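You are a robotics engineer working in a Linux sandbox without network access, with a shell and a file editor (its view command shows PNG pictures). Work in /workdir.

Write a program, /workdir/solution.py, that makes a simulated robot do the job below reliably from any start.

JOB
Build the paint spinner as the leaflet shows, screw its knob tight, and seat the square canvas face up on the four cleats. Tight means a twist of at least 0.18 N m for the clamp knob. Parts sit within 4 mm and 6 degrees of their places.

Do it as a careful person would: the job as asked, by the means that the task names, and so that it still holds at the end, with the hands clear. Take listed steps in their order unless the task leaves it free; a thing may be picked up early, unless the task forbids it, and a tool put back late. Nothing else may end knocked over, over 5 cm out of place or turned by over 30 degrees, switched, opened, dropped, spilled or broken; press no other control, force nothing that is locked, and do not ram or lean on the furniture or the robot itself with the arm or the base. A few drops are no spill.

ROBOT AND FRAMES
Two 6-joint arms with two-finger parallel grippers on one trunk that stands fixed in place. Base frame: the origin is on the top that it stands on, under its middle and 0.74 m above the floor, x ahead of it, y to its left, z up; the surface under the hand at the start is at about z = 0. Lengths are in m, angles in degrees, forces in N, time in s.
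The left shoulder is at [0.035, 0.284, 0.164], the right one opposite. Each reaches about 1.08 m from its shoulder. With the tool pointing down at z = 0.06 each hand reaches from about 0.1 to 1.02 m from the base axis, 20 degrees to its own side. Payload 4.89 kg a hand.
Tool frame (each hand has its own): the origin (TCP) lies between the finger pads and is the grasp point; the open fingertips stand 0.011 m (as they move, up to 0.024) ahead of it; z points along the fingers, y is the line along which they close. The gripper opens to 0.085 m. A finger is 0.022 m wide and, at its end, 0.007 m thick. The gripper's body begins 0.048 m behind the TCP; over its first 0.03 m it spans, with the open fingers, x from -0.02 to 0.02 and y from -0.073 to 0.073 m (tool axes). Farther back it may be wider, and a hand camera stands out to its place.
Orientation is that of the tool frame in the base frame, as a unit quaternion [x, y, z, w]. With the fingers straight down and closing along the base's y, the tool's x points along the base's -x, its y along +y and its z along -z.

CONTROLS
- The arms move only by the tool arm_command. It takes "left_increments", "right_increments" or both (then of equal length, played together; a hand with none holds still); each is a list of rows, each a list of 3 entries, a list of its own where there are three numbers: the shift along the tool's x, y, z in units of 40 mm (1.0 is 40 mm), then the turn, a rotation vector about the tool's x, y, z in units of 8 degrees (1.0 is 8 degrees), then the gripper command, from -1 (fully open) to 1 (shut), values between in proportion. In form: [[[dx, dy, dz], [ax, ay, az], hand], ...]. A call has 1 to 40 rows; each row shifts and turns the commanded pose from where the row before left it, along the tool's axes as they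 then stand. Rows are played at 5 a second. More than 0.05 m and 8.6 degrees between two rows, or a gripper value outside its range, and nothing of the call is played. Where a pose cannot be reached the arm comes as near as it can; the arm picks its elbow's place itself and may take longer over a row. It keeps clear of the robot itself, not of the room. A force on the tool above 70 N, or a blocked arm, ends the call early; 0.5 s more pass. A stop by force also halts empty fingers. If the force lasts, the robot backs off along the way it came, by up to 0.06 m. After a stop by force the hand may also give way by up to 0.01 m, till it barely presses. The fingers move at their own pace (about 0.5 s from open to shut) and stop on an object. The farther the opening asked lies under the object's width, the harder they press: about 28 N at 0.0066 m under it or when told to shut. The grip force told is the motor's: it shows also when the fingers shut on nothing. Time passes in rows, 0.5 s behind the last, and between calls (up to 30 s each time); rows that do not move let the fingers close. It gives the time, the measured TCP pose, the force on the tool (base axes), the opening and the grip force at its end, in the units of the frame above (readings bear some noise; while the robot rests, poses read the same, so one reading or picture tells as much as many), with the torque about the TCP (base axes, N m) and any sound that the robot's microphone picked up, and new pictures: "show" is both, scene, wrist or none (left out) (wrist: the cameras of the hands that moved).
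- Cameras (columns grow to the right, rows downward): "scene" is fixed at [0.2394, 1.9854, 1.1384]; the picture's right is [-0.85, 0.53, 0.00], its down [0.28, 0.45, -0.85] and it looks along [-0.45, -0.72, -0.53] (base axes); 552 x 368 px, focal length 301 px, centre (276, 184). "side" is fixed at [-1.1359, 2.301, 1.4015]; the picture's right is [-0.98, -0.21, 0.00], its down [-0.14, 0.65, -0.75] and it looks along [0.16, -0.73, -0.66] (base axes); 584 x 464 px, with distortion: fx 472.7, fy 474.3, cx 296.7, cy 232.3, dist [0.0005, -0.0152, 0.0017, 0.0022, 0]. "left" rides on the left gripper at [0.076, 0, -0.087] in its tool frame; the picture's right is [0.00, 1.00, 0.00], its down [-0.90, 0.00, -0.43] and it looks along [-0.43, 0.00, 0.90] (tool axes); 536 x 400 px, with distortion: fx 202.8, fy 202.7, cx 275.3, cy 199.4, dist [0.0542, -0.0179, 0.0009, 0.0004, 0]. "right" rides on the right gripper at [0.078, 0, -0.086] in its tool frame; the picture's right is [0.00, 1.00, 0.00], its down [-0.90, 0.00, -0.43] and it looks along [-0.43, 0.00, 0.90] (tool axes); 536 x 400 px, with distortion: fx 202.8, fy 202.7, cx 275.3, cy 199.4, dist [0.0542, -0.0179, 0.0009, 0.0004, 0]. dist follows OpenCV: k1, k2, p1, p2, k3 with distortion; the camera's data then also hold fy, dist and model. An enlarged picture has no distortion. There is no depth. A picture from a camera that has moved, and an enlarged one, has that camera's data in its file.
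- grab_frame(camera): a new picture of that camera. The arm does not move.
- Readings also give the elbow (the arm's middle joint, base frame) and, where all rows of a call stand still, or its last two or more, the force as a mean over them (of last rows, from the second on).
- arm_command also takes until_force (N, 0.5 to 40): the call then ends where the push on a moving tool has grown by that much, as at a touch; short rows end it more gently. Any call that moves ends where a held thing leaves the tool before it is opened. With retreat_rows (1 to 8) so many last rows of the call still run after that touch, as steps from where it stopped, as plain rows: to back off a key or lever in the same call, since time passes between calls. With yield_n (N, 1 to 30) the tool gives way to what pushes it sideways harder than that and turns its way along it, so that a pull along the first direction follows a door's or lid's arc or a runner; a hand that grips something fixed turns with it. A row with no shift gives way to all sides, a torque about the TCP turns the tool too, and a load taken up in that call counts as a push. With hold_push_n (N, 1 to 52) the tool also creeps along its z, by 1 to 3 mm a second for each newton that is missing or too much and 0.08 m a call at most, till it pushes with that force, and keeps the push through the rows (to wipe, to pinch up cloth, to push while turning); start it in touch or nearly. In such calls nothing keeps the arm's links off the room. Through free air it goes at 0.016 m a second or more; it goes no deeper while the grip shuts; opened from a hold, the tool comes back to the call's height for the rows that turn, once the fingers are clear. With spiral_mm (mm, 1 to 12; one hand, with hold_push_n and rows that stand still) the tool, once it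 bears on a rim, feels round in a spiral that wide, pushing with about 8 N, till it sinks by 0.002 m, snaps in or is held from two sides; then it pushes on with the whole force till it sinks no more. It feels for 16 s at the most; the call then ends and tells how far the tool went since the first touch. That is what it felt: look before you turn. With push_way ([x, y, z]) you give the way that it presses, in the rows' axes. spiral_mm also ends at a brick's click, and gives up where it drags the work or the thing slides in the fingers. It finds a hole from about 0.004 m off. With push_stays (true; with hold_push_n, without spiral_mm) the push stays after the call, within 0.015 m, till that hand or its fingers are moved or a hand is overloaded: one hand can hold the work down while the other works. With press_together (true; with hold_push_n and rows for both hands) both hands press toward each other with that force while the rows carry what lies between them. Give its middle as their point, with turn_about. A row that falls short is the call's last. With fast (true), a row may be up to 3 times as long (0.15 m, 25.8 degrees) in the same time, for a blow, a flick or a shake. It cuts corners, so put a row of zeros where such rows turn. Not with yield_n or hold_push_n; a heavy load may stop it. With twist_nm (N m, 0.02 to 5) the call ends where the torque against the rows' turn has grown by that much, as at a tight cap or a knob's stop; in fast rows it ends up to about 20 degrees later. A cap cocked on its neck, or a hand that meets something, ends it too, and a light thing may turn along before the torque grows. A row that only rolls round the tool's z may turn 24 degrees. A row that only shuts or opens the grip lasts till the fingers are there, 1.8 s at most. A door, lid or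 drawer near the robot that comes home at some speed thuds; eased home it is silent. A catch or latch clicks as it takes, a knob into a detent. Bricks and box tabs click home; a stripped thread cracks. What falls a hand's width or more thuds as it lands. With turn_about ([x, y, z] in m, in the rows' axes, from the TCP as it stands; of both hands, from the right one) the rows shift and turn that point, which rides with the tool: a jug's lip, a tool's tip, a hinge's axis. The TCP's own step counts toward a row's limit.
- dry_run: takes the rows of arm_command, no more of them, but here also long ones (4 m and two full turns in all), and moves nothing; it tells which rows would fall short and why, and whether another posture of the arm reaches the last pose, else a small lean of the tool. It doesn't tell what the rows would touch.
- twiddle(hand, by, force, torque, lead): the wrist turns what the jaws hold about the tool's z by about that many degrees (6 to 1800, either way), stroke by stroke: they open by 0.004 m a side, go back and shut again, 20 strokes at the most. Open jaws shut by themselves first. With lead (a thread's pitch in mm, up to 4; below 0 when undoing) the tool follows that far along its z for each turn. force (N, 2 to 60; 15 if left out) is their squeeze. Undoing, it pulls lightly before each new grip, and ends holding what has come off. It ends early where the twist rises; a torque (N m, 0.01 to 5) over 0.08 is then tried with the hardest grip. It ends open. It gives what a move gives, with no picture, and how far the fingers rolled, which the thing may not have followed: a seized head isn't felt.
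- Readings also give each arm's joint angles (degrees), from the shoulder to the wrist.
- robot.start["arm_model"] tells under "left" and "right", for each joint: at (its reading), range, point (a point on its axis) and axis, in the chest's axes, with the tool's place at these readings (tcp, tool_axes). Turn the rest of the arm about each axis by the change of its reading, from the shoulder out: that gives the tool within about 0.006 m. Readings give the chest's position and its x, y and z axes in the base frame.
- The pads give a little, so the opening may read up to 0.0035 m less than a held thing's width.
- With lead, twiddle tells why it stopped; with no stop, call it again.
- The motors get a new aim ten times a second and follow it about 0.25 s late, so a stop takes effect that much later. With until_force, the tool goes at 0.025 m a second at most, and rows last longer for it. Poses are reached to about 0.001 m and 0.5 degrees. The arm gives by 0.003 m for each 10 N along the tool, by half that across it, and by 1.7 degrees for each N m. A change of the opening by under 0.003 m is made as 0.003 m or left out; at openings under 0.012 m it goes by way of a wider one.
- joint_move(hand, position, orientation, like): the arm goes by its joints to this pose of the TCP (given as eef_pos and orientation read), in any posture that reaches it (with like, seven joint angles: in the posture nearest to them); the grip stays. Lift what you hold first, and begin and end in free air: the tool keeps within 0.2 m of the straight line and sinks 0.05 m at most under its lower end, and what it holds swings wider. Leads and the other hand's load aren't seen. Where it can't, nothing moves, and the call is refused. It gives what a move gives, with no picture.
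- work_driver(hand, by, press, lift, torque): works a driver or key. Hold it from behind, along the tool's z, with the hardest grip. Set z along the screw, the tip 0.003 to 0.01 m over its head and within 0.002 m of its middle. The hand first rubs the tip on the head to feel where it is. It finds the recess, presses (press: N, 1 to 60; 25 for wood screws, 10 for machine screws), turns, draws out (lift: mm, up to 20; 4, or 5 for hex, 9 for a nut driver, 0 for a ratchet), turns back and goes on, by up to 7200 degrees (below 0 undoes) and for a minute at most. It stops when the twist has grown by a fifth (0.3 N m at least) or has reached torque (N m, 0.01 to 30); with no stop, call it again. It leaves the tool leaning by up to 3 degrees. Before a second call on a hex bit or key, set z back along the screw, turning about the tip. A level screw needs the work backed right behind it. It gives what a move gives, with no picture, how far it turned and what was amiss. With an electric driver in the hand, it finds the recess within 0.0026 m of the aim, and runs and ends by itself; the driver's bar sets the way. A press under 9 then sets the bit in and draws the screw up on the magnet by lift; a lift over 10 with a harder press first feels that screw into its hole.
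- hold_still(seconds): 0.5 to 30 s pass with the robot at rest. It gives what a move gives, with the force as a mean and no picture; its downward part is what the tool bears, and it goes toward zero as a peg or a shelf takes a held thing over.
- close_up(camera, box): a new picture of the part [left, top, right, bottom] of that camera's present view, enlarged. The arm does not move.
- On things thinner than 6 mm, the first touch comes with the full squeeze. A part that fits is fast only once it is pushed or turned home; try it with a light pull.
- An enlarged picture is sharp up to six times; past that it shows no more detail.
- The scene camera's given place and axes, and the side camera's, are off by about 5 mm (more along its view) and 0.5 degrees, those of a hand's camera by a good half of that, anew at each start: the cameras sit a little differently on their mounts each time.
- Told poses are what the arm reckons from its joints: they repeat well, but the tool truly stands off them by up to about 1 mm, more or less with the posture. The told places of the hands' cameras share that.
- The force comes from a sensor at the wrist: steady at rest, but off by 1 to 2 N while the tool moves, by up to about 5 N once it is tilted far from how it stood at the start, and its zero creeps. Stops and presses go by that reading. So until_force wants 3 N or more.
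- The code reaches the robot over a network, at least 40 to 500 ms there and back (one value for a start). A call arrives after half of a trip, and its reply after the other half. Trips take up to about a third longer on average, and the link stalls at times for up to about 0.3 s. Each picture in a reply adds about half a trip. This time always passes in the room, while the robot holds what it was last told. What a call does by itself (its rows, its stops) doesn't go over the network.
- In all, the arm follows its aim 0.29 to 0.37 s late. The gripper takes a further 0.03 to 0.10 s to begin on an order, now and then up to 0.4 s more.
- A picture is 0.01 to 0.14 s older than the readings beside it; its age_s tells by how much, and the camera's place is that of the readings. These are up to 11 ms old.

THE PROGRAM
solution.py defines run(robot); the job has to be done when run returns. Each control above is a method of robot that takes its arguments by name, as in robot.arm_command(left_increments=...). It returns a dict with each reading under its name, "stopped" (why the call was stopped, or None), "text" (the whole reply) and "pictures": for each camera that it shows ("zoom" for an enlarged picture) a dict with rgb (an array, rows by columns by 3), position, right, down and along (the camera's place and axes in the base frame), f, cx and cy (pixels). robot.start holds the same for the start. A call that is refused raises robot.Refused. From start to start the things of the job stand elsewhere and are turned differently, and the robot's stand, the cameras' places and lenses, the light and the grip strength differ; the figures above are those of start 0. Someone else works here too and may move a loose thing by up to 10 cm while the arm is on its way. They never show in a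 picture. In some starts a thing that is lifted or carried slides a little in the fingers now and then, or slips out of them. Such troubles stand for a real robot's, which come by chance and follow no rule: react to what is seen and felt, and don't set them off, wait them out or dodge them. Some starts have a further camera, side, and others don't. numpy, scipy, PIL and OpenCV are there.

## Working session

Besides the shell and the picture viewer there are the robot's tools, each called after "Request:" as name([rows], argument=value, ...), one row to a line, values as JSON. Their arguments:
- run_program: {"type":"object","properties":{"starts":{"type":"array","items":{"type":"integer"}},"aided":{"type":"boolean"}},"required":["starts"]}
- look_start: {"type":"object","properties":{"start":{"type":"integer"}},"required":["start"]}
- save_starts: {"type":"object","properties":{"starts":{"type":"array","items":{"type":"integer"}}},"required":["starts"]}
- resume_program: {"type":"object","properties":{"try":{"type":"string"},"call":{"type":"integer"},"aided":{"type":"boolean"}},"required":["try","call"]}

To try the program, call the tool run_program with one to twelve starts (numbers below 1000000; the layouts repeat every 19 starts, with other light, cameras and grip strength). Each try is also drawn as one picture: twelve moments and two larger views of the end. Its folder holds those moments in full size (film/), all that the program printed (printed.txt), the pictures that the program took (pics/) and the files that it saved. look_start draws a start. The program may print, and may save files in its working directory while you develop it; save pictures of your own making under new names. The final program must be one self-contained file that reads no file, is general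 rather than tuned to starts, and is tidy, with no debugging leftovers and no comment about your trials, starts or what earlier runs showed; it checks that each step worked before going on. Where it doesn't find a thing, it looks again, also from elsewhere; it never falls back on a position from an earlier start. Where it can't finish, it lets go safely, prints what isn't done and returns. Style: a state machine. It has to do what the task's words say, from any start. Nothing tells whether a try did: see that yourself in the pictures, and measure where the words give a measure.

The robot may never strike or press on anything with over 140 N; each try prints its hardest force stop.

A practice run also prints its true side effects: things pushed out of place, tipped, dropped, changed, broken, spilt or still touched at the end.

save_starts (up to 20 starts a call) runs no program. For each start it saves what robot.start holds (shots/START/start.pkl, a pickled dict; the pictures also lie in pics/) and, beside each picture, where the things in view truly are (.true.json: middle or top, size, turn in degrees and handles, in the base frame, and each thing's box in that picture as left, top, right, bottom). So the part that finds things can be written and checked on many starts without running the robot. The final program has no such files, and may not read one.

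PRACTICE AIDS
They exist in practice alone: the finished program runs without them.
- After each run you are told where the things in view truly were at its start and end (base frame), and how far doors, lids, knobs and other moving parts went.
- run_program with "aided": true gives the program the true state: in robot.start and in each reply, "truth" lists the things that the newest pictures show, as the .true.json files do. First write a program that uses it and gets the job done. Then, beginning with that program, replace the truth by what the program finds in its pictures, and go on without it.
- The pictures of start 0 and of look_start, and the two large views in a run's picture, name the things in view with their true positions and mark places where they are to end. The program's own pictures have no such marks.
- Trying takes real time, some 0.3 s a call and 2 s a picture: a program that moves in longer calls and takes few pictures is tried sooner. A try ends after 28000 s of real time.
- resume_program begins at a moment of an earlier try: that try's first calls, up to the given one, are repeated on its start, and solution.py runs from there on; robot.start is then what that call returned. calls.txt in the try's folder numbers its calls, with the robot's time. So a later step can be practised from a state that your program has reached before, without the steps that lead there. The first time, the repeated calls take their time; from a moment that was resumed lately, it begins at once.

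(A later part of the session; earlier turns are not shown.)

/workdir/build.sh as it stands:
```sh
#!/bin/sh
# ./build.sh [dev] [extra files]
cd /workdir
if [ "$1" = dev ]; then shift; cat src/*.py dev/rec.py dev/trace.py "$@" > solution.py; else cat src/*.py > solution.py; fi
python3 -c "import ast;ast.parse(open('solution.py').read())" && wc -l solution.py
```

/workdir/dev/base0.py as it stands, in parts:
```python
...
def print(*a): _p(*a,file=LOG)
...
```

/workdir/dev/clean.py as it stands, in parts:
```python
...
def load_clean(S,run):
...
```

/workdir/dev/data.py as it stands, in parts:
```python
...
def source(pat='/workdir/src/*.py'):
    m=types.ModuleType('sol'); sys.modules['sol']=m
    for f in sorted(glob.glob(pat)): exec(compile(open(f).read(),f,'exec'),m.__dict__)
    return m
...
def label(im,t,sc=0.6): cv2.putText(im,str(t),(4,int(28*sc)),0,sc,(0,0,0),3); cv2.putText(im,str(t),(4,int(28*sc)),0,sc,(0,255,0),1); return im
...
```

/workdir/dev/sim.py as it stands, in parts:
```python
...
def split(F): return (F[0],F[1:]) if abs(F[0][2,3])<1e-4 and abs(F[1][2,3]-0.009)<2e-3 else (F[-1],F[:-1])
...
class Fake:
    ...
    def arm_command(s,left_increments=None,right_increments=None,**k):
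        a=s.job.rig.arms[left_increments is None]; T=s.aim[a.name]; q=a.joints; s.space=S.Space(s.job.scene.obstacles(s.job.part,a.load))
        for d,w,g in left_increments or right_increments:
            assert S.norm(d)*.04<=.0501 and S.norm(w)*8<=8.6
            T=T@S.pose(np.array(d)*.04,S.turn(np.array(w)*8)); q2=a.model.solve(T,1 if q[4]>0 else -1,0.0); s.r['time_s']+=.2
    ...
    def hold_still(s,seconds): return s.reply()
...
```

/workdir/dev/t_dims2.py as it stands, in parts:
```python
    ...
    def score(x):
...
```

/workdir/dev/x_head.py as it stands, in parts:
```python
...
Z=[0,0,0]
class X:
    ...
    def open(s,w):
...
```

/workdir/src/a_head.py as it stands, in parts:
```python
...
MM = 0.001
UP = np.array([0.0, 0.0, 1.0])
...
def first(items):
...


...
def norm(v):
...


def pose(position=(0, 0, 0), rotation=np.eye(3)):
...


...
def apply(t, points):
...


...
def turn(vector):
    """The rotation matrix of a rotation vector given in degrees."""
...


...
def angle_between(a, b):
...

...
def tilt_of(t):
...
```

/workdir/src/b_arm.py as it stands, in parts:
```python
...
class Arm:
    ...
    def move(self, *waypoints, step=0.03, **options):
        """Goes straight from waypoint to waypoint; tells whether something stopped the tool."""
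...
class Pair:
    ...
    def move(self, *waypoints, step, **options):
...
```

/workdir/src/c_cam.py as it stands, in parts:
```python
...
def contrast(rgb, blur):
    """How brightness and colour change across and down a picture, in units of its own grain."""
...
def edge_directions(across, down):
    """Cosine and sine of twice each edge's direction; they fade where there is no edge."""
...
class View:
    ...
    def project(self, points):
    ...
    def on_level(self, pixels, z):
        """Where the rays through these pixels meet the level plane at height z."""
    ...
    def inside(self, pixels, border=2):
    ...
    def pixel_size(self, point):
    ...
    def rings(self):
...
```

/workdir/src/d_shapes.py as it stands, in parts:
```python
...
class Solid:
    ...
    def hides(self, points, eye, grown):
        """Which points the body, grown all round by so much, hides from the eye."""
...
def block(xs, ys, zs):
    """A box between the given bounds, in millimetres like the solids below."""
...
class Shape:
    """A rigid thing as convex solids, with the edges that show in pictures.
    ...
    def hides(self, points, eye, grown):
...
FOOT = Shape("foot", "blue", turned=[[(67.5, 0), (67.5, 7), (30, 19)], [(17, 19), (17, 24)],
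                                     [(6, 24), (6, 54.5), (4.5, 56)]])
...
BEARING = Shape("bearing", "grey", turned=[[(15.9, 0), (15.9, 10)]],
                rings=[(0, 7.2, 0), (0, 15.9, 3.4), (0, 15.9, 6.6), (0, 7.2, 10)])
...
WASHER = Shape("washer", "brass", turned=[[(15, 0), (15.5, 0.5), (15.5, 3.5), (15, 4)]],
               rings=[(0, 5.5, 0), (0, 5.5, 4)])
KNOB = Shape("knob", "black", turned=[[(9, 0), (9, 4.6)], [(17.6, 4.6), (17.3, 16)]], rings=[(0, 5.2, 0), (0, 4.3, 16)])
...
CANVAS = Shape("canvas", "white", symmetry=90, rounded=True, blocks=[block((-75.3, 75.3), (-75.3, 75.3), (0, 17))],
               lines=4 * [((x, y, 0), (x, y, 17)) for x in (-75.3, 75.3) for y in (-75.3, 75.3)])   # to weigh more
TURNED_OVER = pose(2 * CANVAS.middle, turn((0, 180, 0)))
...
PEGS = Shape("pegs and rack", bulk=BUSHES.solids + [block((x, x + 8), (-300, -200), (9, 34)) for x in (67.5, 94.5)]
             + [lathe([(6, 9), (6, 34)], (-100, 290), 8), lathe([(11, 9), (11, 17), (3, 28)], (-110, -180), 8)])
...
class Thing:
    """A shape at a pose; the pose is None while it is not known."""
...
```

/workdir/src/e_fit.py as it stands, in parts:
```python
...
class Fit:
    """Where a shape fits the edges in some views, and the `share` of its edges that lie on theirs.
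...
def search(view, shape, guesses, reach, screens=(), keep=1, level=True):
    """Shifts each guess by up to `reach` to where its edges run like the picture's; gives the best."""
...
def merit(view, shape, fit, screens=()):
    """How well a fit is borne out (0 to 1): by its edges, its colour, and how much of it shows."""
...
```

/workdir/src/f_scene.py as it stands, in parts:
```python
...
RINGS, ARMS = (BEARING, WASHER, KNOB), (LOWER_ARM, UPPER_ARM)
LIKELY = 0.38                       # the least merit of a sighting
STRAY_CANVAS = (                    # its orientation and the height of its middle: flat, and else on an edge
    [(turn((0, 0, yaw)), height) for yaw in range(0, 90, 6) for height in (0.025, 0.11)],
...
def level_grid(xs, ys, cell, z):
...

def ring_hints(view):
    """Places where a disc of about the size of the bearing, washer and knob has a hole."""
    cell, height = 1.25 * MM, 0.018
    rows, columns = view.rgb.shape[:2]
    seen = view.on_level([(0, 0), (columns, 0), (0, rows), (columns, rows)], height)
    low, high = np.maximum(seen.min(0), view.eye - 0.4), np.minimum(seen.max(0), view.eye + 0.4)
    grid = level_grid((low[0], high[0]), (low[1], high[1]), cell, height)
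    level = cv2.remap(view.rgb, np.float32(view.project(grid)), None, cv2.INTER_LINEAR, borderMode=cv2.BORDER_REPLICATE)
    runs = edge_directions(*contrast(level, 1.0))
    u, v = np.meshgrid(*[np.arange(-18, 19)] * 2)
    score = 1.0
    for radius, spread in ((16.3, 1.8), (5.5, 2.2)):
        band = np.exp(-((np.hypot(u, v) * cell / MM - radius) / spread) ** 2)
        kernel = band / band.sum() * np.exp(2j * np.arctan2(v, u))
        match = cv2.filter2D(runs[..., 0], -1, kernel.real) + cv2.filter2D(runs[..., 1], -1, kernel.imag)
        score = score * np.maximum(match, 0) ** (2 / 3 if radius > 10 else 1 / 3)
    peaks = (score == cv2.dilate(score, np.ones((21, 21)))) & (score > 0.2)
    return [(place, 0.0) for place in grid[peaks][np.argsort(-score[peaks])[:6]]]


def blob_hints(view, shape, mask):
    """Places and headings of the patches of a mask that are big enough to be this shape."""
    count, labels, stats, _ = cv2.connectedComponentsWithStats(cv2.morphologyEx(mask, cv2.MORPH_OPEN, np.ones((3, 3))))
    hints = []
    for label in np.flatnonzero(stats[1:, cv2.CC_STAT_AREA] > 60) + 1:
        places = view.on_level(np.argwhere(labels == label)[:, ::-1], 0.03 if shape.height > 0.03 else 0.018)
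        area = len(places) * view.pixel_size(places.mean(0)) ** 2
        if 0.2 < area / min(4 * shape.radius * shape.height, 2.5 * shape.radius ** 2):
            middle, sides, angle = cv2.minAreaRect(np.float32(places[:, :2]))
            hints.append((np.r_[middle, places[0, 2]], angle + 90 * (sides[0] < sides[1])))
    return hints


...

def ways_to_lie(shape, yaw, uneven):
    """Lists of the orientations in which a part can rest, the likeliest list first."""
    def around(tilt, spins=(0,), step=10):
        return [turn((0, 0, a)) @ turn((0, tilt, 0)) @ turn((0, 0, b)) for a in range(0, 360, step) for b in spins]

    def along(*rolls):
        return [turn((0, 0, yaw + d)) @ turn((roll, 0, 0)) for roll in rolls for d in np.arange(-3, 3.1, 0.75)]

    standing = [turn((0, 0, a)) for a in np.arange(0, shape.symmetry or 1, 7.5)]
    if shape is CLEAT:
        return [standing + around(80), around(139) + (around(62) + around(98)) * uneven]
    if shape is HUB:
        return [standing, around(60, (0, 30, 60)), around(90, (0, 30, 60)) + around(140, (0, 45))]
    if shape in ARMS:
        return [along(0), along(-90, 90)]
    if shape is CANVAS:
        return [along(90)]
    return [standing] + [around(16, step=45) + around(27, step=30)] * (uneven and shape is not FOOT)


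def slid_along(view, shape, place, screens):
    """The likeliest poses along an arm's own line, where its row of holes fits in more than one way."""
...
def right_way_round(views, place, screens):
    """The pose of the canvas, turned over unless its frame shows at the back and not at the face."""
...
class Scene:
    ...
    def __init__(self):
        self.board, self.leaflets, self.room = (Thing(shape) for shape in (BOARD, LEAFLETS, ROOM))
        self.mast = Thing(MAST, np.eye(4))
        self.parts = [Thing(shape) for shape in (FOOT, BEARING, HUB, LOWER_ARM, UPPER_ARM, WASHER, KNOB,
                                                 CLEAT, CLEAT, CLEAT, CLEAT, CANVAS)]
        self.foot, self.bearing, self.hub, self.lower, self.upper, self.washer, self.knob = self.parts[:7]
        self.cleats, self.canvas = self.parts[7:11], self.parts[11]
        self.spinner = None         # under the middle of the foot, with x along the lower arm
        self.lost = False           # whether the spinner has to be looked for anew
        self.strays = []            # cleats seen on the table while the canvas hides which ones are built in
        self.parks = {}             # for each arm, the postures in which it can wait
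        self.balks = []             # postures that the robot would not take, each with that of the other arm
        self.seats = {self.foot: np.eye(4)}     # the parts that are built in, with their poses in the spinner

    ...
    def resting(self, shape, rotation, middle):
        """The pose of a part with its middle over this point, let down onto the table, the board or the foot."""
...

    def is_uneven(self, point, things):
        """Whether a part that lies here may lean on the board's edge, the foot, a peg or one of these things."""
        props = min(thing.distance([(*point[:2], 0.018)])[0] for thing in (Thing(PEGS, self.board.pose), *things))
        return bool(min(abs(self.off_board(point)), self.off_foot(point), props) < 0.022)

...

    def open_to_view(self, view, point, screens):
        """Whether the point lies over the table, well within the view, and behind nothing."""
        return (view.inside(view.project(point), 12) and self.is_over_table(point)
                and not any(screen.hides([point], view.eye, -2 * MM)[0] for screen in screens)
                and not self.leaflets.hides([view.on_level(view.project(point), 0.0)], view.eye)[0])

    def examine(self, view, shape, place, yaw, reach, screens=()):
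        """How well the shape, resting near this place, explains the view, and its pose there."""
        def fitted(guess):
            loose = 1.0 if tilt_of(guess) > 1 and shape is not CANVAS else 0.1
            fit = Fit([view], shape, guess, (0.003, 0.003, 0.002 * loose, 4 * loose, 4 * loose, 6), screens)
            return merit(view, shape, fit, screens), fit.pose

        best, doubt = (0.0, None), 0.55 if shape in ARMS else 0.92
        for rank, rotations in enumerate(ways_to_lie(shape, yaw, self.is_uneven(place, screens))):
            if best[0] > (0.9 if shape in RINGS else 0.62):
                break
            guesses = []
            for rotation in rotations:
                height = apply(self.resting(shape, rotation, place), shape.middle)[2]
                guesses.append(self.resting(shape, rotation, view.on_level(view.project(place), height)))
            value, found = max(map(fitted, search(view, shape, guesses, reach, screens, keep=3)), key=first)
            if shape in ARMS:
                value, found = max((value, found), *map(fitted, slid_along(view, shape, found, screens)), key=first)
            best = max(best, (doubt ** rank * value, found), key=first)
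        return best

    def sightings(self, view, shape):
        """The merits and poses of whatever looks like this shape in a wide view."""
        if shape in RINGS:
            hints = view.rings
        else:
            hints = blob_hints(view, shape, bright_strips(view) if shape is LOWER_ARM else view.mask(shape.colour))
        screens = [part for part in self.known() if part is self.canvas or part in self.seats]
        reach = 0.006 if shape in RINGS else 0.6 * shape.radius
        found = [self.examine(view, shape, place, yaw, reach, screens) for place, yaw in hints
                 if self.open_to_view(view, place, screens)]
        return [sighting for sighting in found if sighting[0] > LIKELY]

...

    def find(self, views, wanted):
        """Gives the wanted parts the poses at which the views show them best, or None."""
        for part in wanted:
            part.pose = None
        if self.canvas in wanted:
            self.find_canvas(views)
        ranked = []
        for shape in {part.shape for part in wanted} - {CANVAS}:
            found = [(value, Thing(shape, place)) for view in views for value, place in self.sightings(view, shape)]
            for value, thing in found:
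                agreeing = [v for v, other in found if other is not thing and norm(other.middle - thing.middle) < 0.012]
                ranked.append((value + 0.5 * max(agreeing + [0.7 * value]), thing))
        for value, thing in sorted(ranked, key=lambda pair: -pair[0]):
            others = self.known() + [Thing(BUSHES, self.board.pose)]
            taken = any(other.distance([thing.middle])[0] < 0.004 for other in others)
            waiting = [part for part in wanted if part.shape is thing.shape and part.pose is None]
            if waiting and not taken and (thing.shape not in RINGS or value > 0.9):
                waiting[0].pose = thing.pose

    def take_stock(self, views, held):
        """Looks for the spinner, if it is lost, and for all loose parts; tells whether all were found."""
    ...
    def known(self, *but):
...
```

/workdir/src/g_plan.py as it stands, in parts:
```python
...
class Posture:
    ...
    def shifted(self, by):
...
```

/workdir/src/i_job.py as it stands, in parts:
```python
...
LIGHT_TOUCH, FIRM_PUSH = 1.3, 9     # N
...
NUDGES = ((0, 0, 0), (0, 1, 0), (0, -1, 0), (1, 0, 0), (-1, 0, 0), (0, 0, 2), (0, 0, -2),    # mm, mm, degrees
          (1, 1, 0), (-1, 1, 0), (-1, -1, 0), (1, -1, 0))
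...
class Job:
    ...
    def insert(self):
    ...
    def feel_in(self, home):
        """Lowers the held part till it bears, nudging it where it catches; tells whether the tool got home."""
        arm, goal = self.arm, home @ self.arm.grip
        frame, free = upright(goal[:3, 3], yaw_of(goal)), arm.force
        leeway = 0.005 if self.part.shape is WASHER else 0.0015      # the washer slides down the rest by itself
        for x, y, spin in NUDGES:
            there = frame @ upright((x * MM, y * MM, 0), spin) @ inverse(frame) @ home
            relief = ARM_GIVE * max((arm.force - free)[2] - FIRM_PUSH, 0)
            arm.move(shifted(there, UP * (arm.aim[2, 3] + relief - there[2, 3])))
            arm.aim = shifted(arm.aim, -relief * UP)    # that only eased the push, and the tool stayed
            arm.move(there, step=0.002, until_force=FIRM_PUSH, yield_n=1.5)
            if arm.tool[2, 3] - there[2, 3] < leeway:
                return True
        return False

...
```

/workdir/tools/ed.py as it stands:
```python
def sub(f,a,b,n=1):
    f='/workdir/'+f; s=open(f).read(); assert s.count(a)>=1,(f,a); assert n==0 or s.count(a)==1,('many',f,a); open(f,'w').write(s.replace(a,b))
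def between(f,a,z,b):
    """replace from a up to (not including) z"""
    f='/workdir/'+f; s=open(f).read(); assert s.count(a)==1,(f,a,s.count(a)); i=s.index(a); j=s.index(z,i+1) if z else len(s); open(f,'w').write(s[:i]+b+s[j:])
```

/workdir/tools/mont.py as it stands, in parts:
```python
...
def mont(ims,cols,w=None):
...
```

```bash
cd /workdir; cat > dev/x_knob.py <<'EOF'
def run(robot):
    s=robot.start; h='left' if s['left_width']<0.04 and s['left_eef_pos'][2]<0.16 else 'right'
    x=X(robot,h); W=('knob','hub','washer')
    def T():
        r=robot.grab_frame(camera=h); return str([(t['name'][-5:],[round(v*1e3,1) for v in t['centre']],t['tilt']) for t in r['truth'] if any(w in t['name'] for w in W)]).replace(' ','')
    print(h,s[h+'_eef_pos'],x.R[:,2].round(3),s[h+'_width'],s[h+'_contact_force'],T())
    row=[(x.R.T@np.array([0,0,-1.55e-3])/0.04).tolist(),Z,1]
    r=robot.arm_command(**{h+'_increments':[row]*4},until_force=9,yield_n=1.5)
    print(r[h+'_eef_pos'],r[h+'_contact_force'],r['stopped'],T())
    x.g=1-2*45/85
    r=robot.arm_command(**{h+'_increments':[[Z,Z,x.g]]}); print(r[h+'_eef_pos'],r[h+'_contact_force'],r[h+'_width'],T())
    robot.hold_still(seconds=1); print(T())
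    row=[(x.R.T@np.array([0,0,14e-3])/0.04).tolist(),Z,x.g]
    r=robot.arm_command(**{h+'_increments':[row]*5}); print(r[h+'_eef_pos'],T())
EOF
cat dev/x_head.py dev/x_knob.py > solution.py
```

```text
(no output)
```

Request:
resume_program(try="086_start111", call=166, aided=true)

```text
start 111: the program ran to its end; ended at 295 s after 9 calls; force stops 0; side effects: none; picture: runs/087_start111/film.png
truly, at the start (base frame, m): spinner foot middle [0.325, -0.009, 0.037], turned 101.0 degrees; spinner hub middle [0.213, 0.374, 0.039], turned -114.0 degrees; lower arm middle [0.345, 0.28, 0.015], turned -90.0 degrees; upper arm middle [0.439, 0.299, 0.015], turned -63.0 degrees; canvas cleat middle [0.402, -0.204, 0.033], turned 96.0 degrees; canvas cleat middle [0.481, -0.295, 0.033], turned 21.0 degrees; canvas cleat middle [0.388, -0.308, 0.033], turned -63.0 degrees; square canvas middle [0.44, -0.235, 0.085], turned -90.0 degrees; spinner leaflet middle [0.637, 0.017, 0.133], turned -90.0 degrees; spinner board middle [0.355, 0.015, 0.017], turned -90.0 degrees
truly, at the end (base frame, m): spinner foot middle [0.325, -0.009, 0.037], turned 101.0 degrees; spinner hub middle [0.325, -0.009, 0.073], turned 6.0 degrees; lower arm middle [0.325, -0.008, 0.081], turned 6.0 degrees; upper arm middle [0.325, -0.008, 0.081], turned -85.0 degrees; brass washer middle [0.325, -0.008, 0.089], turned -48.0 degrees; canvas cleat middle [0.402, -0.204, 0.033], turned 96.0 degrees; canvas cleat middle [0.481, -0.295, 0.033], turned 21.0 degrees; canvas cleat middle [0.388, -0.308, 0.033], turned -63.0 degrees; canvas cleat middle [0.335, -0.372, 0.033], turned 39.0 degrees; square canvas middle [0.44, -0.235, 0.085], turned -90.0 degrees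; clamp knob middle [0.325, -0.009, 0.106], turned -155.0 degrees; spinner board middle [0.355, 0.015, 0.017], turned -90.0 degrees; spinner leaflet middle [0.637, 0.017, 0.133], turned -90.0 degrees
left [0.3255, -0.0094, 0.1335] [-0.154  0.059 -0.986] 0.0343 [-1.2, -0.1, -0.2] [('rhub',[325.0,-9.0,73.0],0),('asher',[326.0,-10.0,89.0],0),('knob',[326.0,-10.0,114.0],1)]
[0.3256, -0.0097, 0.1285] [-1.1, -1.6, 2.7] None [('rhub',[325.0,-9.0,73.0],0),('asher',[326.0,-10.0,89.0],0),('knob',[326.0,-10.0,109.0],1)]
[0.3257, -0.0097, 0.1275] [-1.8, -0.7, 0.9] 0.0449 [('rhub',[325.0,-9.0,73.0],0),('asher',[325.0,-8.0,89.0],0),('knob',[325.0,-9.0,106.0],0)]
[('rhub',[325.0,-9.0,73.0],0),('asher',[325.0,-8.0,89.0],0),('knob',[325.0,-9.0,106.0],0)]
[0.3257, -0.0101, 0.1969] [('rhub',[325.0,-9.0,73.0],0),('asher',[325.0,-8.0,89.0],0),('knob',[325.0,-9.0,106.0],0)]
```

```bash
cd /workdir; cat > dev/x_knob.py <<'EOF'
def run(robot):
    s=robot.start; h='left'
    x=X(robot,h); W=('knob','washer'); rng=np.random.default_rng(SEED)
    def T():
        r=robot.grab_frame(camera=h); return [([round(v*1e3) for v in t['centre']],t['tilt']) for t in r['truth'] if any(w in t['name'] for w in W)]
    def mv(d,n,g,**k): return robot.arm_command(**{h+'_increments':[[(x.R.T@np.array(d)*1e-3/n/0.04).tolist(),Z,g]]*n},**k)
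    def P(r): return np.array(r[h+'_eef_pos'])*1e3
    p0=P(s); o=1-2*45/85
    for k in range(N):
        r=mv((0,0,-DEPTH),int(np.ceil(DEPTH/2)),1,until_force=9,yield_n=1.5); a=P(r); F=r[h+'_contact_force']
        r=mv(Z,1,o); b=P(r); t=T()
        print(k,(a-p0).round(1),F,(b-p0).round(1),str(t).replace(' ',''))
        if not t or t[-1][1]>8 or t[-1][0][2]<100: break
        r=mv(p0+(0,0.5,t[-1][0][2]-114)-b,1,o); r=mv(Z,1,1); r=mv((0,0,9),3,1,until_force=8); r=mv(Z,2,1)
        if r['stopped'] or r[h+'_contact_force'][2]<-2.5: print('stuck',r[h+'_contact_force']); break
        off=np.r_[rng.normal(0,0.7,2),0]; r=mv(p0+off-P(r),1,1); r=mv(Z,2,1); print('   off',(P(r)-p0).round(1),end=' ')
EOF
(cat dev/x_head.py dev/x_knob.py; echo "SEED,N,DEPTH=1,14,6.2") > solution.py
```

```text
(no output)
```

Request:
resume_program(try="086_start111", call=166, aided=true)

```text
start 111: the program ran to its end; ended at 292 s after 3 calls; force stops 0; side effects: none; picture: runs/088_start111/film.png
truly, at the start (base frame, m): spinner foot middle [0.325, -0.009, 0.037], turned 101.0 degrees; spinner hub middle [0.213, 0.374, 0.039], turned -114.0 degrees; lower arm middle [0.345, 0.28, 0.015], turned -90.0 degrees; upper arm middle [0.439, 0.299, 0.015], turned -63.0 degrees; canvas cleat middle [0.402, -0.204, 0.033], turned 96.0 degrees; canvas cleat middle [0.481, -0.295, 0.033], turned 21.0 degrees; canvas cleat middle [0.388, -0.308, 0.033], turned -63.0 degrees; square canvas middle [0.44, -0.235, 0.085], turned -90.0 degrees; spinner leaflet middle [0.637, 0.017, 0.133], turned -90.0 degrees; spinner board middle [0.355, 0.015, 0.017], turned -90.0 degrees
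truly, at the end (base frame, m): spinner foot middle [0.325, -0.009, 0.037], turned 101.0 degrees; spinner hub middle [0.325, -0.009, 0.073], turned 5.0 degrees; lower arm middle [0.326, -0.009, 0.081], turned 5.0 degrees; upper arm middle [0.325, -0.01, 0.081], turned -85.0 degrees; brass washer middle [0.325, -0.01, 0.089], turned -46.0 degrees; canvas cleat middle [0.402, -0.204, 0.033], turned 96.0 degrees; canvas cleat middle [0.481, -0.295, 0.033], turned 21.0 degrees; canvas cleat middle [0.388, -0.308, 0.033], turned -63.0 degrees; canvas cleat middle [0.335, -0.372, 0.033], turned 39.0 degrees; square canvas middle [0.44, -0.235, 0.085], turned -90.0 degrees; clamp knob middle [0.316, -0.001, 0.103], turned -134.0 degrees; spinner board middle [0.355, 0.015, 0.017], turned -90.0 degrees; spinner leaflet middle [0.637, 0.017, 0.133], turned -90.0 degrees
0 [ 0.3 -0.3 -4.6] [-0.9, -1.9, 3.4] [ 0.4 -0.4 -5.7] [([325,-10,89],0),([316,-1,103],57)]
```

```bash
cd /workdir; (cat dev/x_head.py dev/x_knob.py; echo "SEED,N,DEPTH=1,16,12") > solution.py
```

```text
(no output)
```

Request:
resume_program(try="086_start111", call=166, aided=true)

```text
start 111: the program ran to its end; ended at 328 s after 34 calls; force stops 0; side effects: sp knob is still touched; picture: runs/089_start111/film.png
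truly, at the start (base frame, m): spinner foot middle [0.325, -0.009, 0.037], turned 101.0 degrees; spinner hub middle [0.213, 0.374, 0.039], turned -114.0 degrees; lower arm middle [0.345, 0.28, 0.015], turned -90.0 degrees; upper arm middle [0.439, 0.299, 0.015], turned -63.0 degrees; canvas cleat middle [0.402, -0.204, 0.033], turned 96.0 degrees; canvas cleat middle [0.481, -0.295, 0.033], turned 21.0 degrees; canvas cleat middle [0.388, -0.308, 0.033], turned -63.0 degrees; square canvas middle [0.44, -0.235, 0.085], turned -90.0 degrees; spinner leaflet middle [0.637, 0.017, 0.133], turned -90.0 degrees; spinner board middle [0.355, 0.015, 0.017], turned -90.0 degrees
truly, at the end (base frame, m): spinner foot middle [0.325, -0.009, 0.037], turned 101.0 degrees; thrust bearing middle [0.326, -0.009, 0.038], turned -140.0 degrees; spinner hub middle [0.325, -0.009, 0.081], turned 7.0 degrees; lower arm middle [0.325, -0.009, 0.09], turned 6.0 degrees; upper arm middle [0.325, -0.009, 0.09], turned -84.0 degrees; brass washer middle [0.324, -0.009, 0.098], turned -46.0 degrees; canvas cleat middle [0.402, -0.204, 0.033], turned 96.0 degrees; canvas cleat middle [0.481, -0.295, 0.033], turned 21.0 degrees; canvas cleat middle [0.388, -0.308, 0.033], turned -63.0 degrees; canvas cleat middle [0.335, -0.372, 0.033], turned 39.0 degrees; square canvas middle [0.44, -0.235, 0.085], turned -90.0 degrees; clamp knob middle [0.325, -0.009, 0.115], turned -145.0 degrees; spinner board middle [0.355, 0.015, 0.017], turned -90.0 degrees; spinner leaflet middle [0.637, 0.017, 0.133], turned -90.0 degrees
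0 [ 0.1 -0.1 -6.4] [0.4, -1.1, -2.3] [ 0.2 -0.3 -5.2] [([324,-9,89],0),([325,-9,106],0)]
   off [ 0.6  0.9 -0.4] 1 [ 0.3  0.8 -7.9] [-0.5, -0.9, -1.0] [ 0.3  0.9 -7.9] [([324,-9,89],0),([325,-9,106],0)]
   off [-0.3 -0.6  0. ] 2 [ 0.3 -0.3 -7.5] [-0.7, -1.1, -1.1] [ 0.3 -0.2 -7.6] [([324,-9,89],0),([325,-9,106],0)]
   off [1.1 0.1 0.8] 3 [ 0.5  0.  -7.6] [-0.5, -0.3, -1.4] [ 0.5  0.  -7.6] [([325,-9,89],0),([325,-9,106],0)]
stuck [-0.2, -1.3, -2.7]
```

```bash
cd /workdir; python3 - <<'EOF'
import re,glob,numpy as np
R=[]
for f in sorted(glob.glob('runs/0[5-8][0-9]_start*/log.txt')):
    L=open(f).read().split('\n')
    for i,l in enumerate(L):
        if l.startswith('INSERT knob'):
            blk=L[i:i+12]
            g=[x for x in blk if 'gauge' in x]; c=[x for x in blk if 'yield_n' in x]; s=[x for x in blk if 'is_seated' in x]
            if g and c and s and 'None' not in s[0]:
                z=float(re.findall(r'knob \[(.*?)\]',s[0])[0].split()[2]); F=eval(re.findall(r'F (\[.*?\])',c[-1])[0])
                R.append((z,F[2],len(c),'TOUCH' in c[-1]))
R=np.array(R); print(len(R)); print('seated z',np.percentile(R[:,0],[0,5,25,50,75,95,100]).round(1)); print('Fz',np.percentile(R[:,1],[0,5,25,50,75,95,100]).round(1),'tries',np.bincount(R[:,2].astype(int)),'touch',R[:,3].sum())
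EOF
```

```text
56
seated z [105.9 106.3 106.7 107.1 107.3 107.8 108.8]
Fz [-2.  -1.4  0.   0.4  0.8  3.   4.8] tries [ 0 52  4] touch 1.0
```

```bash
cd /workdir; export OMP_NUM_THREADS=1 OPENBLAS_NUM_THREADS=1; cat > /tmp/e.py <<'EOF'
from ed import sub
sub('src/i_job.py', '''        for x, y, spin in NUDGES:
''', '''        beyond = 0.005 * (self.part.shape is KNOB)      # let go before it bears, the knob may topple off the stud
        for x, y, spin in NUDGES:
''')
sub('src/i_job.py', '''            arm.move(there, step=0.002, until_force=FIRM_PUSH, yield_n=1.5)''', '''            arm.move(shifted(there, -beyond * UP), step=0.002, until_force=FIRM_PUSH, yield_n=1.5)''')
EOF
PYTHONPATH=tools python3 /tmp/e.py
cat > /tmp/t.py <<'EOF'
import sys; sys.path.insert(0,'/workdir/dev')
from clean import *
S=source()
sc,view,wide,files=load_clean(S,'086_start109'); print(wide[:8],len(files))
p=np.array([.286,.064,.024]); ims=[]
for k in range(wide[1],wide[1]+19):
    v=view(k); u=v.project(p)
    if v.inside(u,30): 
        x,y=u.astype(int); ims.append(label(cv2.resize(np.pad(v.rgb,((60,60),(60,60),(0,0)))[y:y+120,x:x+120,::-1],(240,240),interpolation=cv2.INTER_CUBIC),str(k)))
cv2.imwrite('/tmp/m.png',mont(ims,6,200))
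EOF
python3 /tmp/t.py
```

```text
[0, 24, 44, 64, 84, 104, 124, 144] 262
```

View /tmp/m.png

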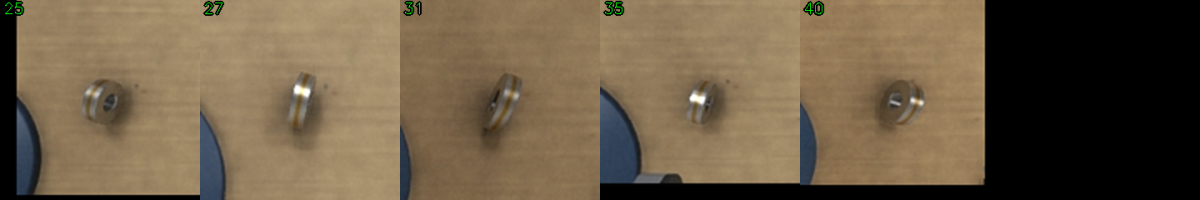

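```bash
cd /workdir; export OMP_NUM_THREADS=1 OPENBLAS_NUM_THREADS=1; rm -rf /tmp/src_v2; cp -r src /tmp/src_v2; grep -n "TURNED_OVER\|FRAME\|right_way_round" src/*.py | cut -c1-150; grep -n -A3 "^def is_face_down\|^def most_like\|^def swing\|^def azimuth_of" src/*.py; sed -n '/^def most_like/,/^def /p' src/d_shapes.py; cat dev/t_inspect.py | cut -c1-200
```

```text
src/d_shapes.py:164:TURNED_OVER = pose(2 * CANVAS.middle, turn((0, 180, 0)))
src/d_shapes.py:165:FRAME = Shape("inner rim of the frame", blocks=[block((-58.5, 58.5), (-58.5, 58.5), (0, 0.2))])
src/f_scene.py:90:def right_way_round(views, place, screens):
src/f_scene.py:96:        return Fit(facing, FRAME, side, (0.001, 0.001, 0.001, 0, 0, 0), screens).share if facing else 0.3
src/f_scene.py:98:    return max(place, place @ TURNED_OVER, key=frame_shows)
src/f_scene.py:254:        return None if best[1] is None else edge_up(right_way_round(views, best[1], screens))
src/h_pilot.py:178:        place = right_way_round(views, fit.pose, screens) if part.shape is CANVAS else fit.pose
src/h_pilot.py:209:        part.pose = right_way_round([view], best.pose, screens) if part.shape is CANVAS and not own else best.pose
src/a_head.py:78:def azimuth_of(v):
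src/a_head.py-79-    return float(np.degrees(np.arctan2(v[1], v[0])))
src/a_head.py-80-
src/a_head.py-81-
--
src/a_head.py:86:def swing(a, b):
src/a_head.py-87-    """The shortest rotation that takes direction a to direction b."""
src/a_head.py-88-    axis = np.cross(a, b)
src/a_head.py-89-    return turn(unit(axis if norm(axis) > 1e-9 else (1, 0, 0)) * angle_between(a, b))
--
src/a_head.py:127:def is_face_down(t):
src/a_head.py-128-    return tilt_of(t) > 125
src/a_head.py-129-
src/a_head.py-130-
--
src/d_shapes.py:241:def most_like(shape, place, model):
src/d_shapes.py-242-    """Of the poses in which a shape looks just as at `place`, the one turned most like `model`."""
src/d_shapes.py-243-    relative = place[:3, :3].T @ model[:3, :3]
src/d_shapes.py-244-    spin = np.degrees(np.arctan2(relative[1, 0] - relative[0, 1], relative[0, 0] + relative[1, 1]))
def most_like(shape, place, model):
    """Of the poses in which a shape looks just as at `place`, the one turned most like `model`."""
    relative = place[:3, :3].T @ model[:3, :3]
    spin = np.degrees(np.arctan2(relative[1, 0] - relative[0, 1], relative[0, 0] + relative[1, 1]))
    return place @ upright((0, 0, 0), spin - wrap(spin, shape.symmetry) if shape.symmetry else spin)


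def fingers_at(tool, opening):
"""replays close inspects with old (/tmp/old/s.py) and new source"""
import sys,types,time; sys.path.insert(0,'/workdir/dev')
from show import *
N=source(); O=types.ModuleType('o'); sys.modules['o']=O; exec(open('/tmp/old/s.py').read(),O.__dict__); n=0; T=[0,0]
for d in sorted(sum((glob.glob('/workdir/runs/%s*'%r) for r in sys.argv[1:]),[])):
    R=load_views(d)
    for e in events(d):
        if e['kind']=='inspect' and e['part']!=11:
            res=[]
            for k,S in enumerate((O,N)):
                sc=scene_of(S,e['before']); p=sc.parts[e['part']]; v=make_view(S,R[e['v0']]); v.camera.gains=e['before']['arms'][R[e['v0']]['hand']].get('gains',np.ones(3)); t=time.time()
                val,P=sc.examine(v,p.shape,p.middle,S.yaw_of(p.pose),.01,sc.known(p)); T[k]+=time.time()-t
                if e['v1']-e['v0']>1 and val<.5:
                    w=make_view(S,R[e['v0']+1]); w.camera.gains=v.camera.gains; sc.find([w],[p]); val,P=-val,p.pose
                res.append((round(val,2),np.zeros(3) if P is None else (S.apply(P,p.shape.middle)*1e3).round(1),0 if P is None else round(S.tilt_of(P))))
            n+=1
            if np.abs(res[0][1]-res[1][1]).max()>.6 or abs(res[0][2]-res[1][2])>2: print(d[-11:],e['v0'],p.name,*res[0],'->',*res[1])
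print(n,T)
```

```bash
cd /workdir; export OMP_NUM_THREADS=1 OPENBLAS_NUM_THREADS=1; cat > /tmp/e.py <<'EOF'
from ed import sub
sub('src/d_shapes.py', '''TURNED_OVER = pose(2 * CANVAS.middle, turn((0, 180, 0)))
FRAME = Shape("inner rim of the frame", blocks=[block((-58.5, 58.5), (-58.5, 58.5), (0, 0.2))])
''', '''BACKS = {CANVAS: Shape("inner rim of the frame", blocks=[block((-58.5, 58.5), (-58.5, 58.5), (0, 0.2))]),
         KNOB: Shape("boss", turned=[[(9, 0), (9, 4.6)]])}
''')
sub('src/d_shapes.py', '''def most_like(shape, place, model):
    """Of the poses in which a shape looks just as at `place`, the one turned most like `model`."""
''', '''def turned_over(shape, place):
    """The pose in which the shape's body takes up the same room, the other way round."""
    return place @ pose((shape.height + BACKS[KNOB].height * (shape is KNOB)) * UP, turn((0, 180, 0)))


def most_like(shape, place, model):
    """Of the poses in which a shape looks just as at `place`, the one turned most like `model`."""
    if shape in (BEARING, WASHER) and angle_between(place[:3, 2], model[:3, 2]) > 135:
        place = turned_over(shape, place)
''')
sub('src/f_scene.py', '''def right_way_round(views, place, screens):
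    """The pose of the canvas, turned over unless its frame shows at the back and not at the face."""
    def frame_shows(side):''', '''def right_way_round(views, shape, place, screens):
    """The pose of the canvas or the knob, turned over if what marks its back shows on the other side."""
    def back_shows(side):''')
sub('src/f_scene.py', 'Fit(facing, FRAME, side,', 'Fit(facing, BACKS[shape], side,')
sub('src/f_scene.py', 'max(place, place @ TURNED_OVER, key=frame_shows)', 'max(place, turned_over(shape, place), key=back_shows)')
sub('src/f_scene.py', 'right_way_round(views, best[1], screens)', 'right_way_round(views, CANVAS, best[1], screens)')
sub('src/h_pilot.py', 'right_way_round(views, fit.pose, screens)', 'right_way_round(views, CANVAS, fit.pose, screens)')
sub('src/h_pilot.py', '''right_way_round([view], best.pose, screens) if part.shape is CANVAS and not own else best.pose''', '''best.pose if own else right_way_round([view], part.shape, best.pose, screens)''')
sub('src/f_scene.py', '''def ring_hints(view):
    """Places where a disc of about the size of the bearing, washer and knob has a hole."""
    cell, height = 1.25 * MM, 0.018
''', '''def ring_hints(view):
    """Places where a disc of about the size of the bearing, washer and knob has a hole, and places where
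    anything of that size stands out, as they do on their rims."""
    def peaks(score, least, count):
        highest = (score == cv2.dilate(score, np.ones((21, 21)))) & (score > least)
        return [(place, 0.0) for place in grid[highest][np.argsort(-score[highest])[:count]]]

    cell, height = 1.25 * MM, 0.018
''')
sub('src/f_scene.py', '''    peaks = (score == cv2.dilate(score, np.ones((21, 21)))) & (score > 0.2)
    return [(place, 0.0) for place in grid[peaks][np.argsort(-score[peaks])[:6]]]
''', '''    within, around = (cv2.GaussianBlur(np.linalg.norm(runs, axis=2), (0, 0), spread) for spread in (7, 16))
    return peaks(score, 0.2, 6), peaks(within - around, 0.08, 60)
''')
sub('src/f_scene.py', '''def ways_to_lie(shape, yaw, uneven):''', '''def ways_to_lie(shape, yaw, uneven, astray):''')
sub('src/f_scene.py', '''    return [standing] + [around(16, step=45) + around(27, step=30)] * (uneven and shape is not FOOT)
''', '''    leaning, upside_down = around(16, step=45) + around(27, step=30), around(180, step=360)
    return ([standing] + [leaning] * (uneven and shape is not FOOT)
            + [around(90, step=15) + upside_down * (shape is KNOB)] * (astray and shape in RINGS))
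''')
sub('src/f_scene.py', '''        self.strays = []  ''', '''        self.astray = set()         # the shapes of parts that have gone missing, and may lie any way up
        self.strays = []  ''')
sub('src/f_scene.py', '''        best, doubt = (0.0, None), 0.55 if shape in ARMS else 0.92
        for rank, rotations in enumerate(ways_to_lie(shape, yaw, self.is_uneven(place, screens))):
            if best[0] > (0.9 if shape in RINGS else 0.62):
                break
            guesses = []
            for rotation in rotations:
                height = apply(self.resting(shape, rotation, place), shape.middle)[2]
                guesses.append(self.resting(shape, rotation, view.on_level(view.project(place), height)))
            value, found = max(map(fitted, search(view, shape, guesses, reach, screens, keep=3)), key=first)
            if shape in ARMS:
                value, found = max((value, found), *map(fitted, slid_along(view, shape, found, screens)), key=first)
            best = max(best, (doubt ** rank * value, found), key=first)
        return best
''', '''        def likeliest(rotations):
            guesses = []
            for rotation in rotations:
                height = apply(self.resting(shape, rotation, place), shape.middle)[2]
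                guesses.append(self.resting(shape, rotation, view.on_level(view.project(place), height)))
            return max(map(fitted, search(view, shape, guesses, reach, screens, keep=3)), key=first)

        best, doubt, astray = (0.0, None), 0.55 if shape in ARMS else 0.92, shape in self.astray
        for rank, rotations in enumerate(ways_to_lie(shape, yaw, self.is_uneven(place, screens), astray)):
            if best[0] > (0.9 if shape in RINGS else 0.62):
                break
            value, found = likeliest(rotations)
            if shape in ARMS:
                value, found = max((value, found), *map(fitted, slid_along(view, shape, found, screens)), key=first)
            if shape is KNOB and astray:
                found = likeliest([right_way_round([view], shape, found, screens)[:3, :3]])[1]
            best = max(best, (doubt ** rank * value, found), key=first)
        return best
''')
sub('src/f_scene.py', '''            hints = view.rings
''', '''            discs, specks = view.rings
            hints = discs + specks * (shape in self.astray)
''')
EOF
PYTHONPATH=tools python3 /tmp/e.py; ./build.sh
cat > dev/t_rim.py <<'EOF'
import sys,time; sys.path.insert(0,'/workdir/dev')
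from clean import *
S=source()
sc,view,wide,files=load_clean(S,'086_start109')
p=np.array([.286,.064,.024]); V=[view(k,'left' if k-wide[1] in (0,1,2,3,8,9,10,11,12) else 'right') for k in range(wide[1],wide[1]+18)]
sc.take_stock(V[:8],[]); print([(q.name,q.pose is not None) for q in sc.parts if q.pose is None])
for k,v in enumerate(V):
    if v.inside(v.project(p),20):
        H=v.rings[1]; d=[S.norm(v.project(h)-v.project(p))*v.pixel_size(p)*1e3 for h,_ in H]; print(k,len(H),'rank',np.argmin(d),'off %.1f'%min(d))
for shape in S.RINGS:
    sc.astray={shape}; t=time.process_time(); F=[(round(val,2),k,(S.apply(P,shape.middle)*1e3).round().astype(int).tolist(),round(S.tilt_of(P))) for k,v in enumerate(V) for val,P in sc.sightings(v,shape)]
    print(shape.name,'%.0f s'%(time.process_time()-t),len(F),[(float(f[0]),*f[1:]) for f in sorted(F,reverse=True) if f[3]>45][:10])
EOF
python3 dev/t_rim.py
```

```text
2616 solution.py
[('bearing', False)]
1 48 rank 2 off 2.7
3 57 rank 2 off 3.0
7 44 rank 5 off 0.5
11 49 rank 0 off 1.9
16 51 rank 3 off 5.2
bearing 55 s 115 [(0.71, 6, [-35, -22, 16], 84), (0.7, 2, [-39, 27, 16], 85), (0.64, 10, [359, 217, 25], 90), (0.64, 2, [0, 17, 16], 97), (0.62, 11, [185, 52, 25], 89), (0.62, 1, [105, 475, 16], 92), (0.61, 3, [342, 318, 25], 91), (0.6, 11, [185, 16, 25], 91), (0.6, 5, [-87, -148, 16], 89), (0.6, 3, [340, 326, 25], 89)]
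washer 66 s 195 [(0.88, 7, [493, 190, 25], 100), (0.88, 7, [491, 170, 25], 100), (0.88, 3, [495, 254, 25], 101), (0.88, 3, [341, 337, 24], 88), (0.87, 17, [363, 215, 25], 84), (0.87, 3, [491, 194, 25], 101), (0.87, 3, [352, 274, 25], 92), (0.87, 3, [345, 314, 25], 88), (0.87, 0, [495, 254, 25], 79), (0.87, 0, [492, 208, 25], 79)]
knob 102 s 105 [(0.74, 2, [1, 20, 18], 97), (0.71, 2, [-60, 9, 18], 82), (0.69, 6, [-34, -19, 18], 82), (0.69, 6, [-88, -7, 18], 82), (0.68, 6, [-18, -22, 18], 88), (0.66, 15, [99, -367, 18], 84), (0.64, 2, [-34, 23, 17], 93), (0.63, 1, [104, 474, 17], 92), (0.62, 6, [6, -20, 18], 96), (0.62, 1, [91, 480, 18], 93)]
```

```bash
cd /workdir; export OMP_NUM_THREADS=1 OPENBLAS_NUM_THREADS=1; cat > /tmp/e.py <<'EOF'
from ed import sub
sub('src/f_scene.py', '''            discs, specks = view.rings
            hints = discs + specks * (shape in self.astray)
''', '''            hints = view.rings
''')
s=open('src/f_scene.py').read()
i,j=s.index('def ring_hints'),s.index('def blob_hints')
s=s[:i]+'''def ground_plan(view):
    """The places of a level grid at the height of small parts, and how the view's edges run there."""
    rows, columns = view.rgb.shape[:2]
    seen = view.on_level([(0, 0), (columns, 0), (0, rows), (columns, rows)], 0.018)
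    low, high = np.maximum(seen.min(0), view.eye - 0.4), np.minimum(seen.max(0), view.eye + 0.4)
    grid = level_grid((low[0], high[0]), (low[1], high[1]), PLAN_CELL, 0.018)
    level = cv2.remap(view.rgb, np.float32(view.project(grid)), None, cv2.INTER_LINEAR, borderMode=cv2.BORDER_REPLICATE)
    return grid, edge_directions(*contrast(level, 1.0))


def peaks(grid, score, least):
    """The places at which the score is highest, the best first."""
    highest = (score == cv2.dilate(score, np.ones((21, 21)))) & (score > least)
    return grid[highest][np.argsort(-score[highest])]


def ring_hints(view):
    """Places where a disc of about the size of the bearing, washer and knob has a hole."""
    grid, runs = ground_plan(view)
    u, v = np.meshgrid(*[np.arange(-18, 19)] * 2)
    score = 1.0
    for radius, spread in ((16.3, 1.8), (5.5, 2.2)):
        band = np.exp(-((np.hypot(u, v) * PLAN_CELL / MM - radius) / spread) ** 2)
        kernel = band / band.sum() * np.exp(2j * np.arctan2(v, u))
        match = cv2.filter2D(runs[..., 0], -1, kernel.real) + cv2.filter2D(runs[..., 1], -1, kernel.imag)
        score = score * np.maximum(match, 0) ** (2 / 3 if radius > 10 else 1 / 3)
    return [(place, 0.0) for place in peaks(grid, score, 0.2)[:6]]


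def specks(view):
    """Places where anything of about that size stands out from the ground."""
    grid, runs = ground_plan(view)
    within, around = (cv2.GaussianBlur(np.linalg.norm(runs, axis=2), (0, 0), spread) for spread in (7, 16))
    return peaks(grid, within - 1.3 * around, 0.04)


'''+s[j:]
open('src/f_scene.py','w').write(s)
sub('src/f_scene.py', '''STRAY_CANVAS = (   ''', '''PLAN_CELL = 1.25 * MM
STRAY_CANVAS = (   ''')
sub('src/f_scene.py', '''    def find(self, views, wanted):''', '''    def find_stray_ring(self, views, shape):
        """The pose of a ring that several views show where nothing else is known to be, or None."""
        screens, best = self.known() + [self.mast, Thing(PEGS, self.board.pose)], (0.55, None)
        found = [self.examine(view, shape, place, 0, 0.009, screens) for view in views for place in specks(view)
                 if self.open_to_view(view, place, screens, 0.006)]
        for value, place in sorted(found, key=first)[-40:]:
            seeing = [view for view in views if self.open_to_view(view, apply(place, shape.middle), screens)]
            if len(seeing) > 1:
                fit = Fit(seeing, shape, place, (0.003, 0.003, 0.002, 4, 4, 10), screens, reach=3 * MM)
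                DBG.append((round(fit.share,2),round(value,2),round(np.median([merit(v,shape,Fit([v],shape,fit.pose,[0]*6,screens),screens) for v in seeing]),2),len(seeing),(apply(fit.pose,shape.middle)*1e3).round(),round(tilt_of(fit.pose))))
                best = max(best, (fit.share, fit.pose), key=first)
        return best[1]

    def find(self, views, wanted):''')
sub('src/f_scene.py', '''    def open_to_view(self, view, point, screens):''', '''    def open_to_view(self, view, point, screens, margin=-2 * MM):''')
sub('src/f_scene.py', '''screen.hides([point], view.eye, -2 * MM)[0]''', '''screen.hides([point], view.eye, margin)[0]''')
EOF
PYTHONPATH=tools python3 /tmp/e.py; ./build.sh
python3 - <<'EOF'
s=open('dev/t_rim.py').read()
s=s[:s.index('for k,v in enumerate(V):')]+'''for shape in S.RINGS:
    sc.astray={shape}; t=time.process_time(); S.DBG=[]; P=sc.find_stray_ring(V,shape)
    print(shape.name,'%.0f s'%(time.process_time()-t),len(S.DBG))
    for d in sorted(S.DBG,key=lambda d:-d[0])[:9]: print('   ',*d)
'''
open('dev/t_rim.py','w').write(s)
EOF
python3 dev/t_rim.py
```

```text
2640 solution.py
[('bearing', False)]
bearing 57 s 39
    0.57 0.48 0.33 8 [286.  64.  24.] 88
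    0.41 0.64 0.32 3 [105. 474.  16.] 88
    0.35 0.52 0.34 7 [187. -18.  25.] 96
    0.35 0.52 0.44 6 [187.   9.  25.] 84
    0.34 0.55 0.36 7 [187. -16.  25.] 95
    0.34 0.61 0.34 7 [187.  16.  25.] 94
    0.32 0.49 0.29 7 [187. -50.  25.] 96
    0.32 0.55 0.33 7 [187.  21.  25.] 83
    0.32 0.56 0.3 7 [187. -29.  25.] 95
washer 58 s 38
    0.91 0.52 0.88 3 [ 519. -414.   24.] 77
    0.91 0.78 0.81 3 [ 518. -397.   24.] 77
    0.83 0.77 0.86 3 [ 518. -424.   25.] 77
    0.83 0.82 0.86 3 [ 518. -424.   25.] 103
    0.58 0.65 0.59 8 [286.  61.  24.] 90
    0.57 0.55 0.58 8 [286.  61.  24.] 90
    0.57 0.59 0.58 8 [286.  61.  24.] 90
    0.55 0.76 0.59 3 [ 396. -449.   17.] 95
    0.55 0.76 0.56 4 [ 193. -395.   25.] 75
knob 80 s 39
    0.5 0.56 0.48 3 [ 524. -408.   26.] 76
    0.35 0.63 0.29 3 [102. 475.  15.] 92
    0.34 0.5 0.26 3 [ 92. 476.  17.] 88
    0.34 0.66 0.18 4 [ 100. -367.   17.] 84
    0.29 0.5 0.19 3 [133. 412.  16.] 85
    0.28 0.54 0.25 5 [ 185. -365.   26.] 85
    0.28 0.56 0.27 4 [ 187. -404.   25.] 88
    0.28 0.61 0.27 4 [106. 367.  17.] 96
    0.27 0.54 0.14 3 [  99. -476.   19.] 95
```

```bash
cd /workdir; export OMP_NUM_THREADS=1 OPENBLAS_NUM_THREADS=1; cat > /tmp/e.py <<'EOF'
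from ed import sub
s=open('src/f_scene.py').read()
i,j=s.index('    def find_stray_ring'),s.index('    def find(self, views, wanted)')
s=s[:i]+'''    def find_on_rim(self, views, shape):
        """The pose in which several views show a ring on its rim, clear of all that is known, or None."""
        screens, found, best = self.known() + [self.mast, Thing(PEGS, self.board.pose)], [], (0.5, None)
        leeway = (0.003, 0.003, 0.001, 1, 1, 10)
        for view in views:
            for place in specks(view):
                if self.open_to_view(view, place, screens, 0.006):
                    guesses = [self.seen_resting(view, shape, rotation, place) for rotation in around(90, step=20)]
                    fit = Fit([view], shape, search(view, shape, guesses, 0.009)[0], leeway)
                    found.append((fit.share, fit.pose))
        for _, place in sorted(found, key=first)[-40:]:
            middle = apply(place, shape.middle)
            seeing = [view for view in views if self.open_to_view(view, middle, screens + [view.fingers], 0.01)]
            if len(seeing) > 1:
                fit = Fit(seeing, shape, place, leeway, reach=3 * MM)
                DBG.append((round(fit.share,2),round(_,2),[round(Fit([v],shape,fit.pose,[0]*6).share,2) for v in seeing],(apply(fit.pose,shape.middle)*1e3).round(),round(tilt_of(fit.pose))))
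                best = max(best, (fit.share, fit.pose), key=first)
        return best[1]

'''+s[j:]
open('src/f_scene.py','w').write(s)
sub('src/f_scene.py', '''def ways_to_lie(shape, yaw, uneven, astray):
    """Lists of the orientations in which a part can rest, the likeliest list first."""
    def around(tilt, spins=(0,), step=10):
        return [turn((0, 0, a)) @ turn((0, tilt, 0)) @ turn((0, 0, b)) for a in range(0, 360, step) for b in spins]

''', '''def around(tilt, spins=(0,), step=10):
    """Orientations that lean by this much to every side, each with these turns about its own axis."""
    return [turn((0, 0, a)) @ turn((0, tilt, 0)) @ turn((0, 0, b)) for a in range(0, 360, step) for b in spins]


def ways_to_lie(shape, yaw, uneven, astray):
    """Lists of the orientations in which a part can rest, the likeliest list first."""
''')
sub('src/f_scene.py', '''            guesses = []
            for rotation in rotations:
                height = apply(self.resting(shape, rotation, place), shape.middle)[2]
                guesses.append(self.resting(shape, rotation, view.on_level(view.project(place), height)))
''', '''            guesses = [self.seen_resting(view, shape, rotation, place) for rotation in rotations]
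''')
sub('src/f_scene.py', '''    def is_uneven(self, point, things):''', '''    def seen_resting(self, view, shape, rotation, point):
        """The resting pose in which a part's middle shows where this point does."""
        height = apply(self.resting(shape, rotation, point), shape.middle)[2]
        return self.resting(shape, rotation, view.on_level(view.project(point), height))

    def is_uneven(self, point, things):''')
EOF
PYTHONPATH=tools python3 /tmp/e.py; ./build.sh; sed -i 's/\[:9\]: print/[:7]: print/' dev/t_rim.py; python3 dev/t_rim.py
```

```text
2650 solution.py
[('bearing', False)]Traceback (most recent call last):
  File "/workdir/dev/t_rim.py", line 8, in <module>
    sc.astray={shape}; t=time.process_time(); S.DBG=[]; P=sc.find_stray_ring(V,shape)
                                                          ^^^^^^^^^^^^^^^^^^
AttributeError: 'Scene' object has no attribute 'find_stray_ring'. Did you mean: 'find_stray_canvas'?
```

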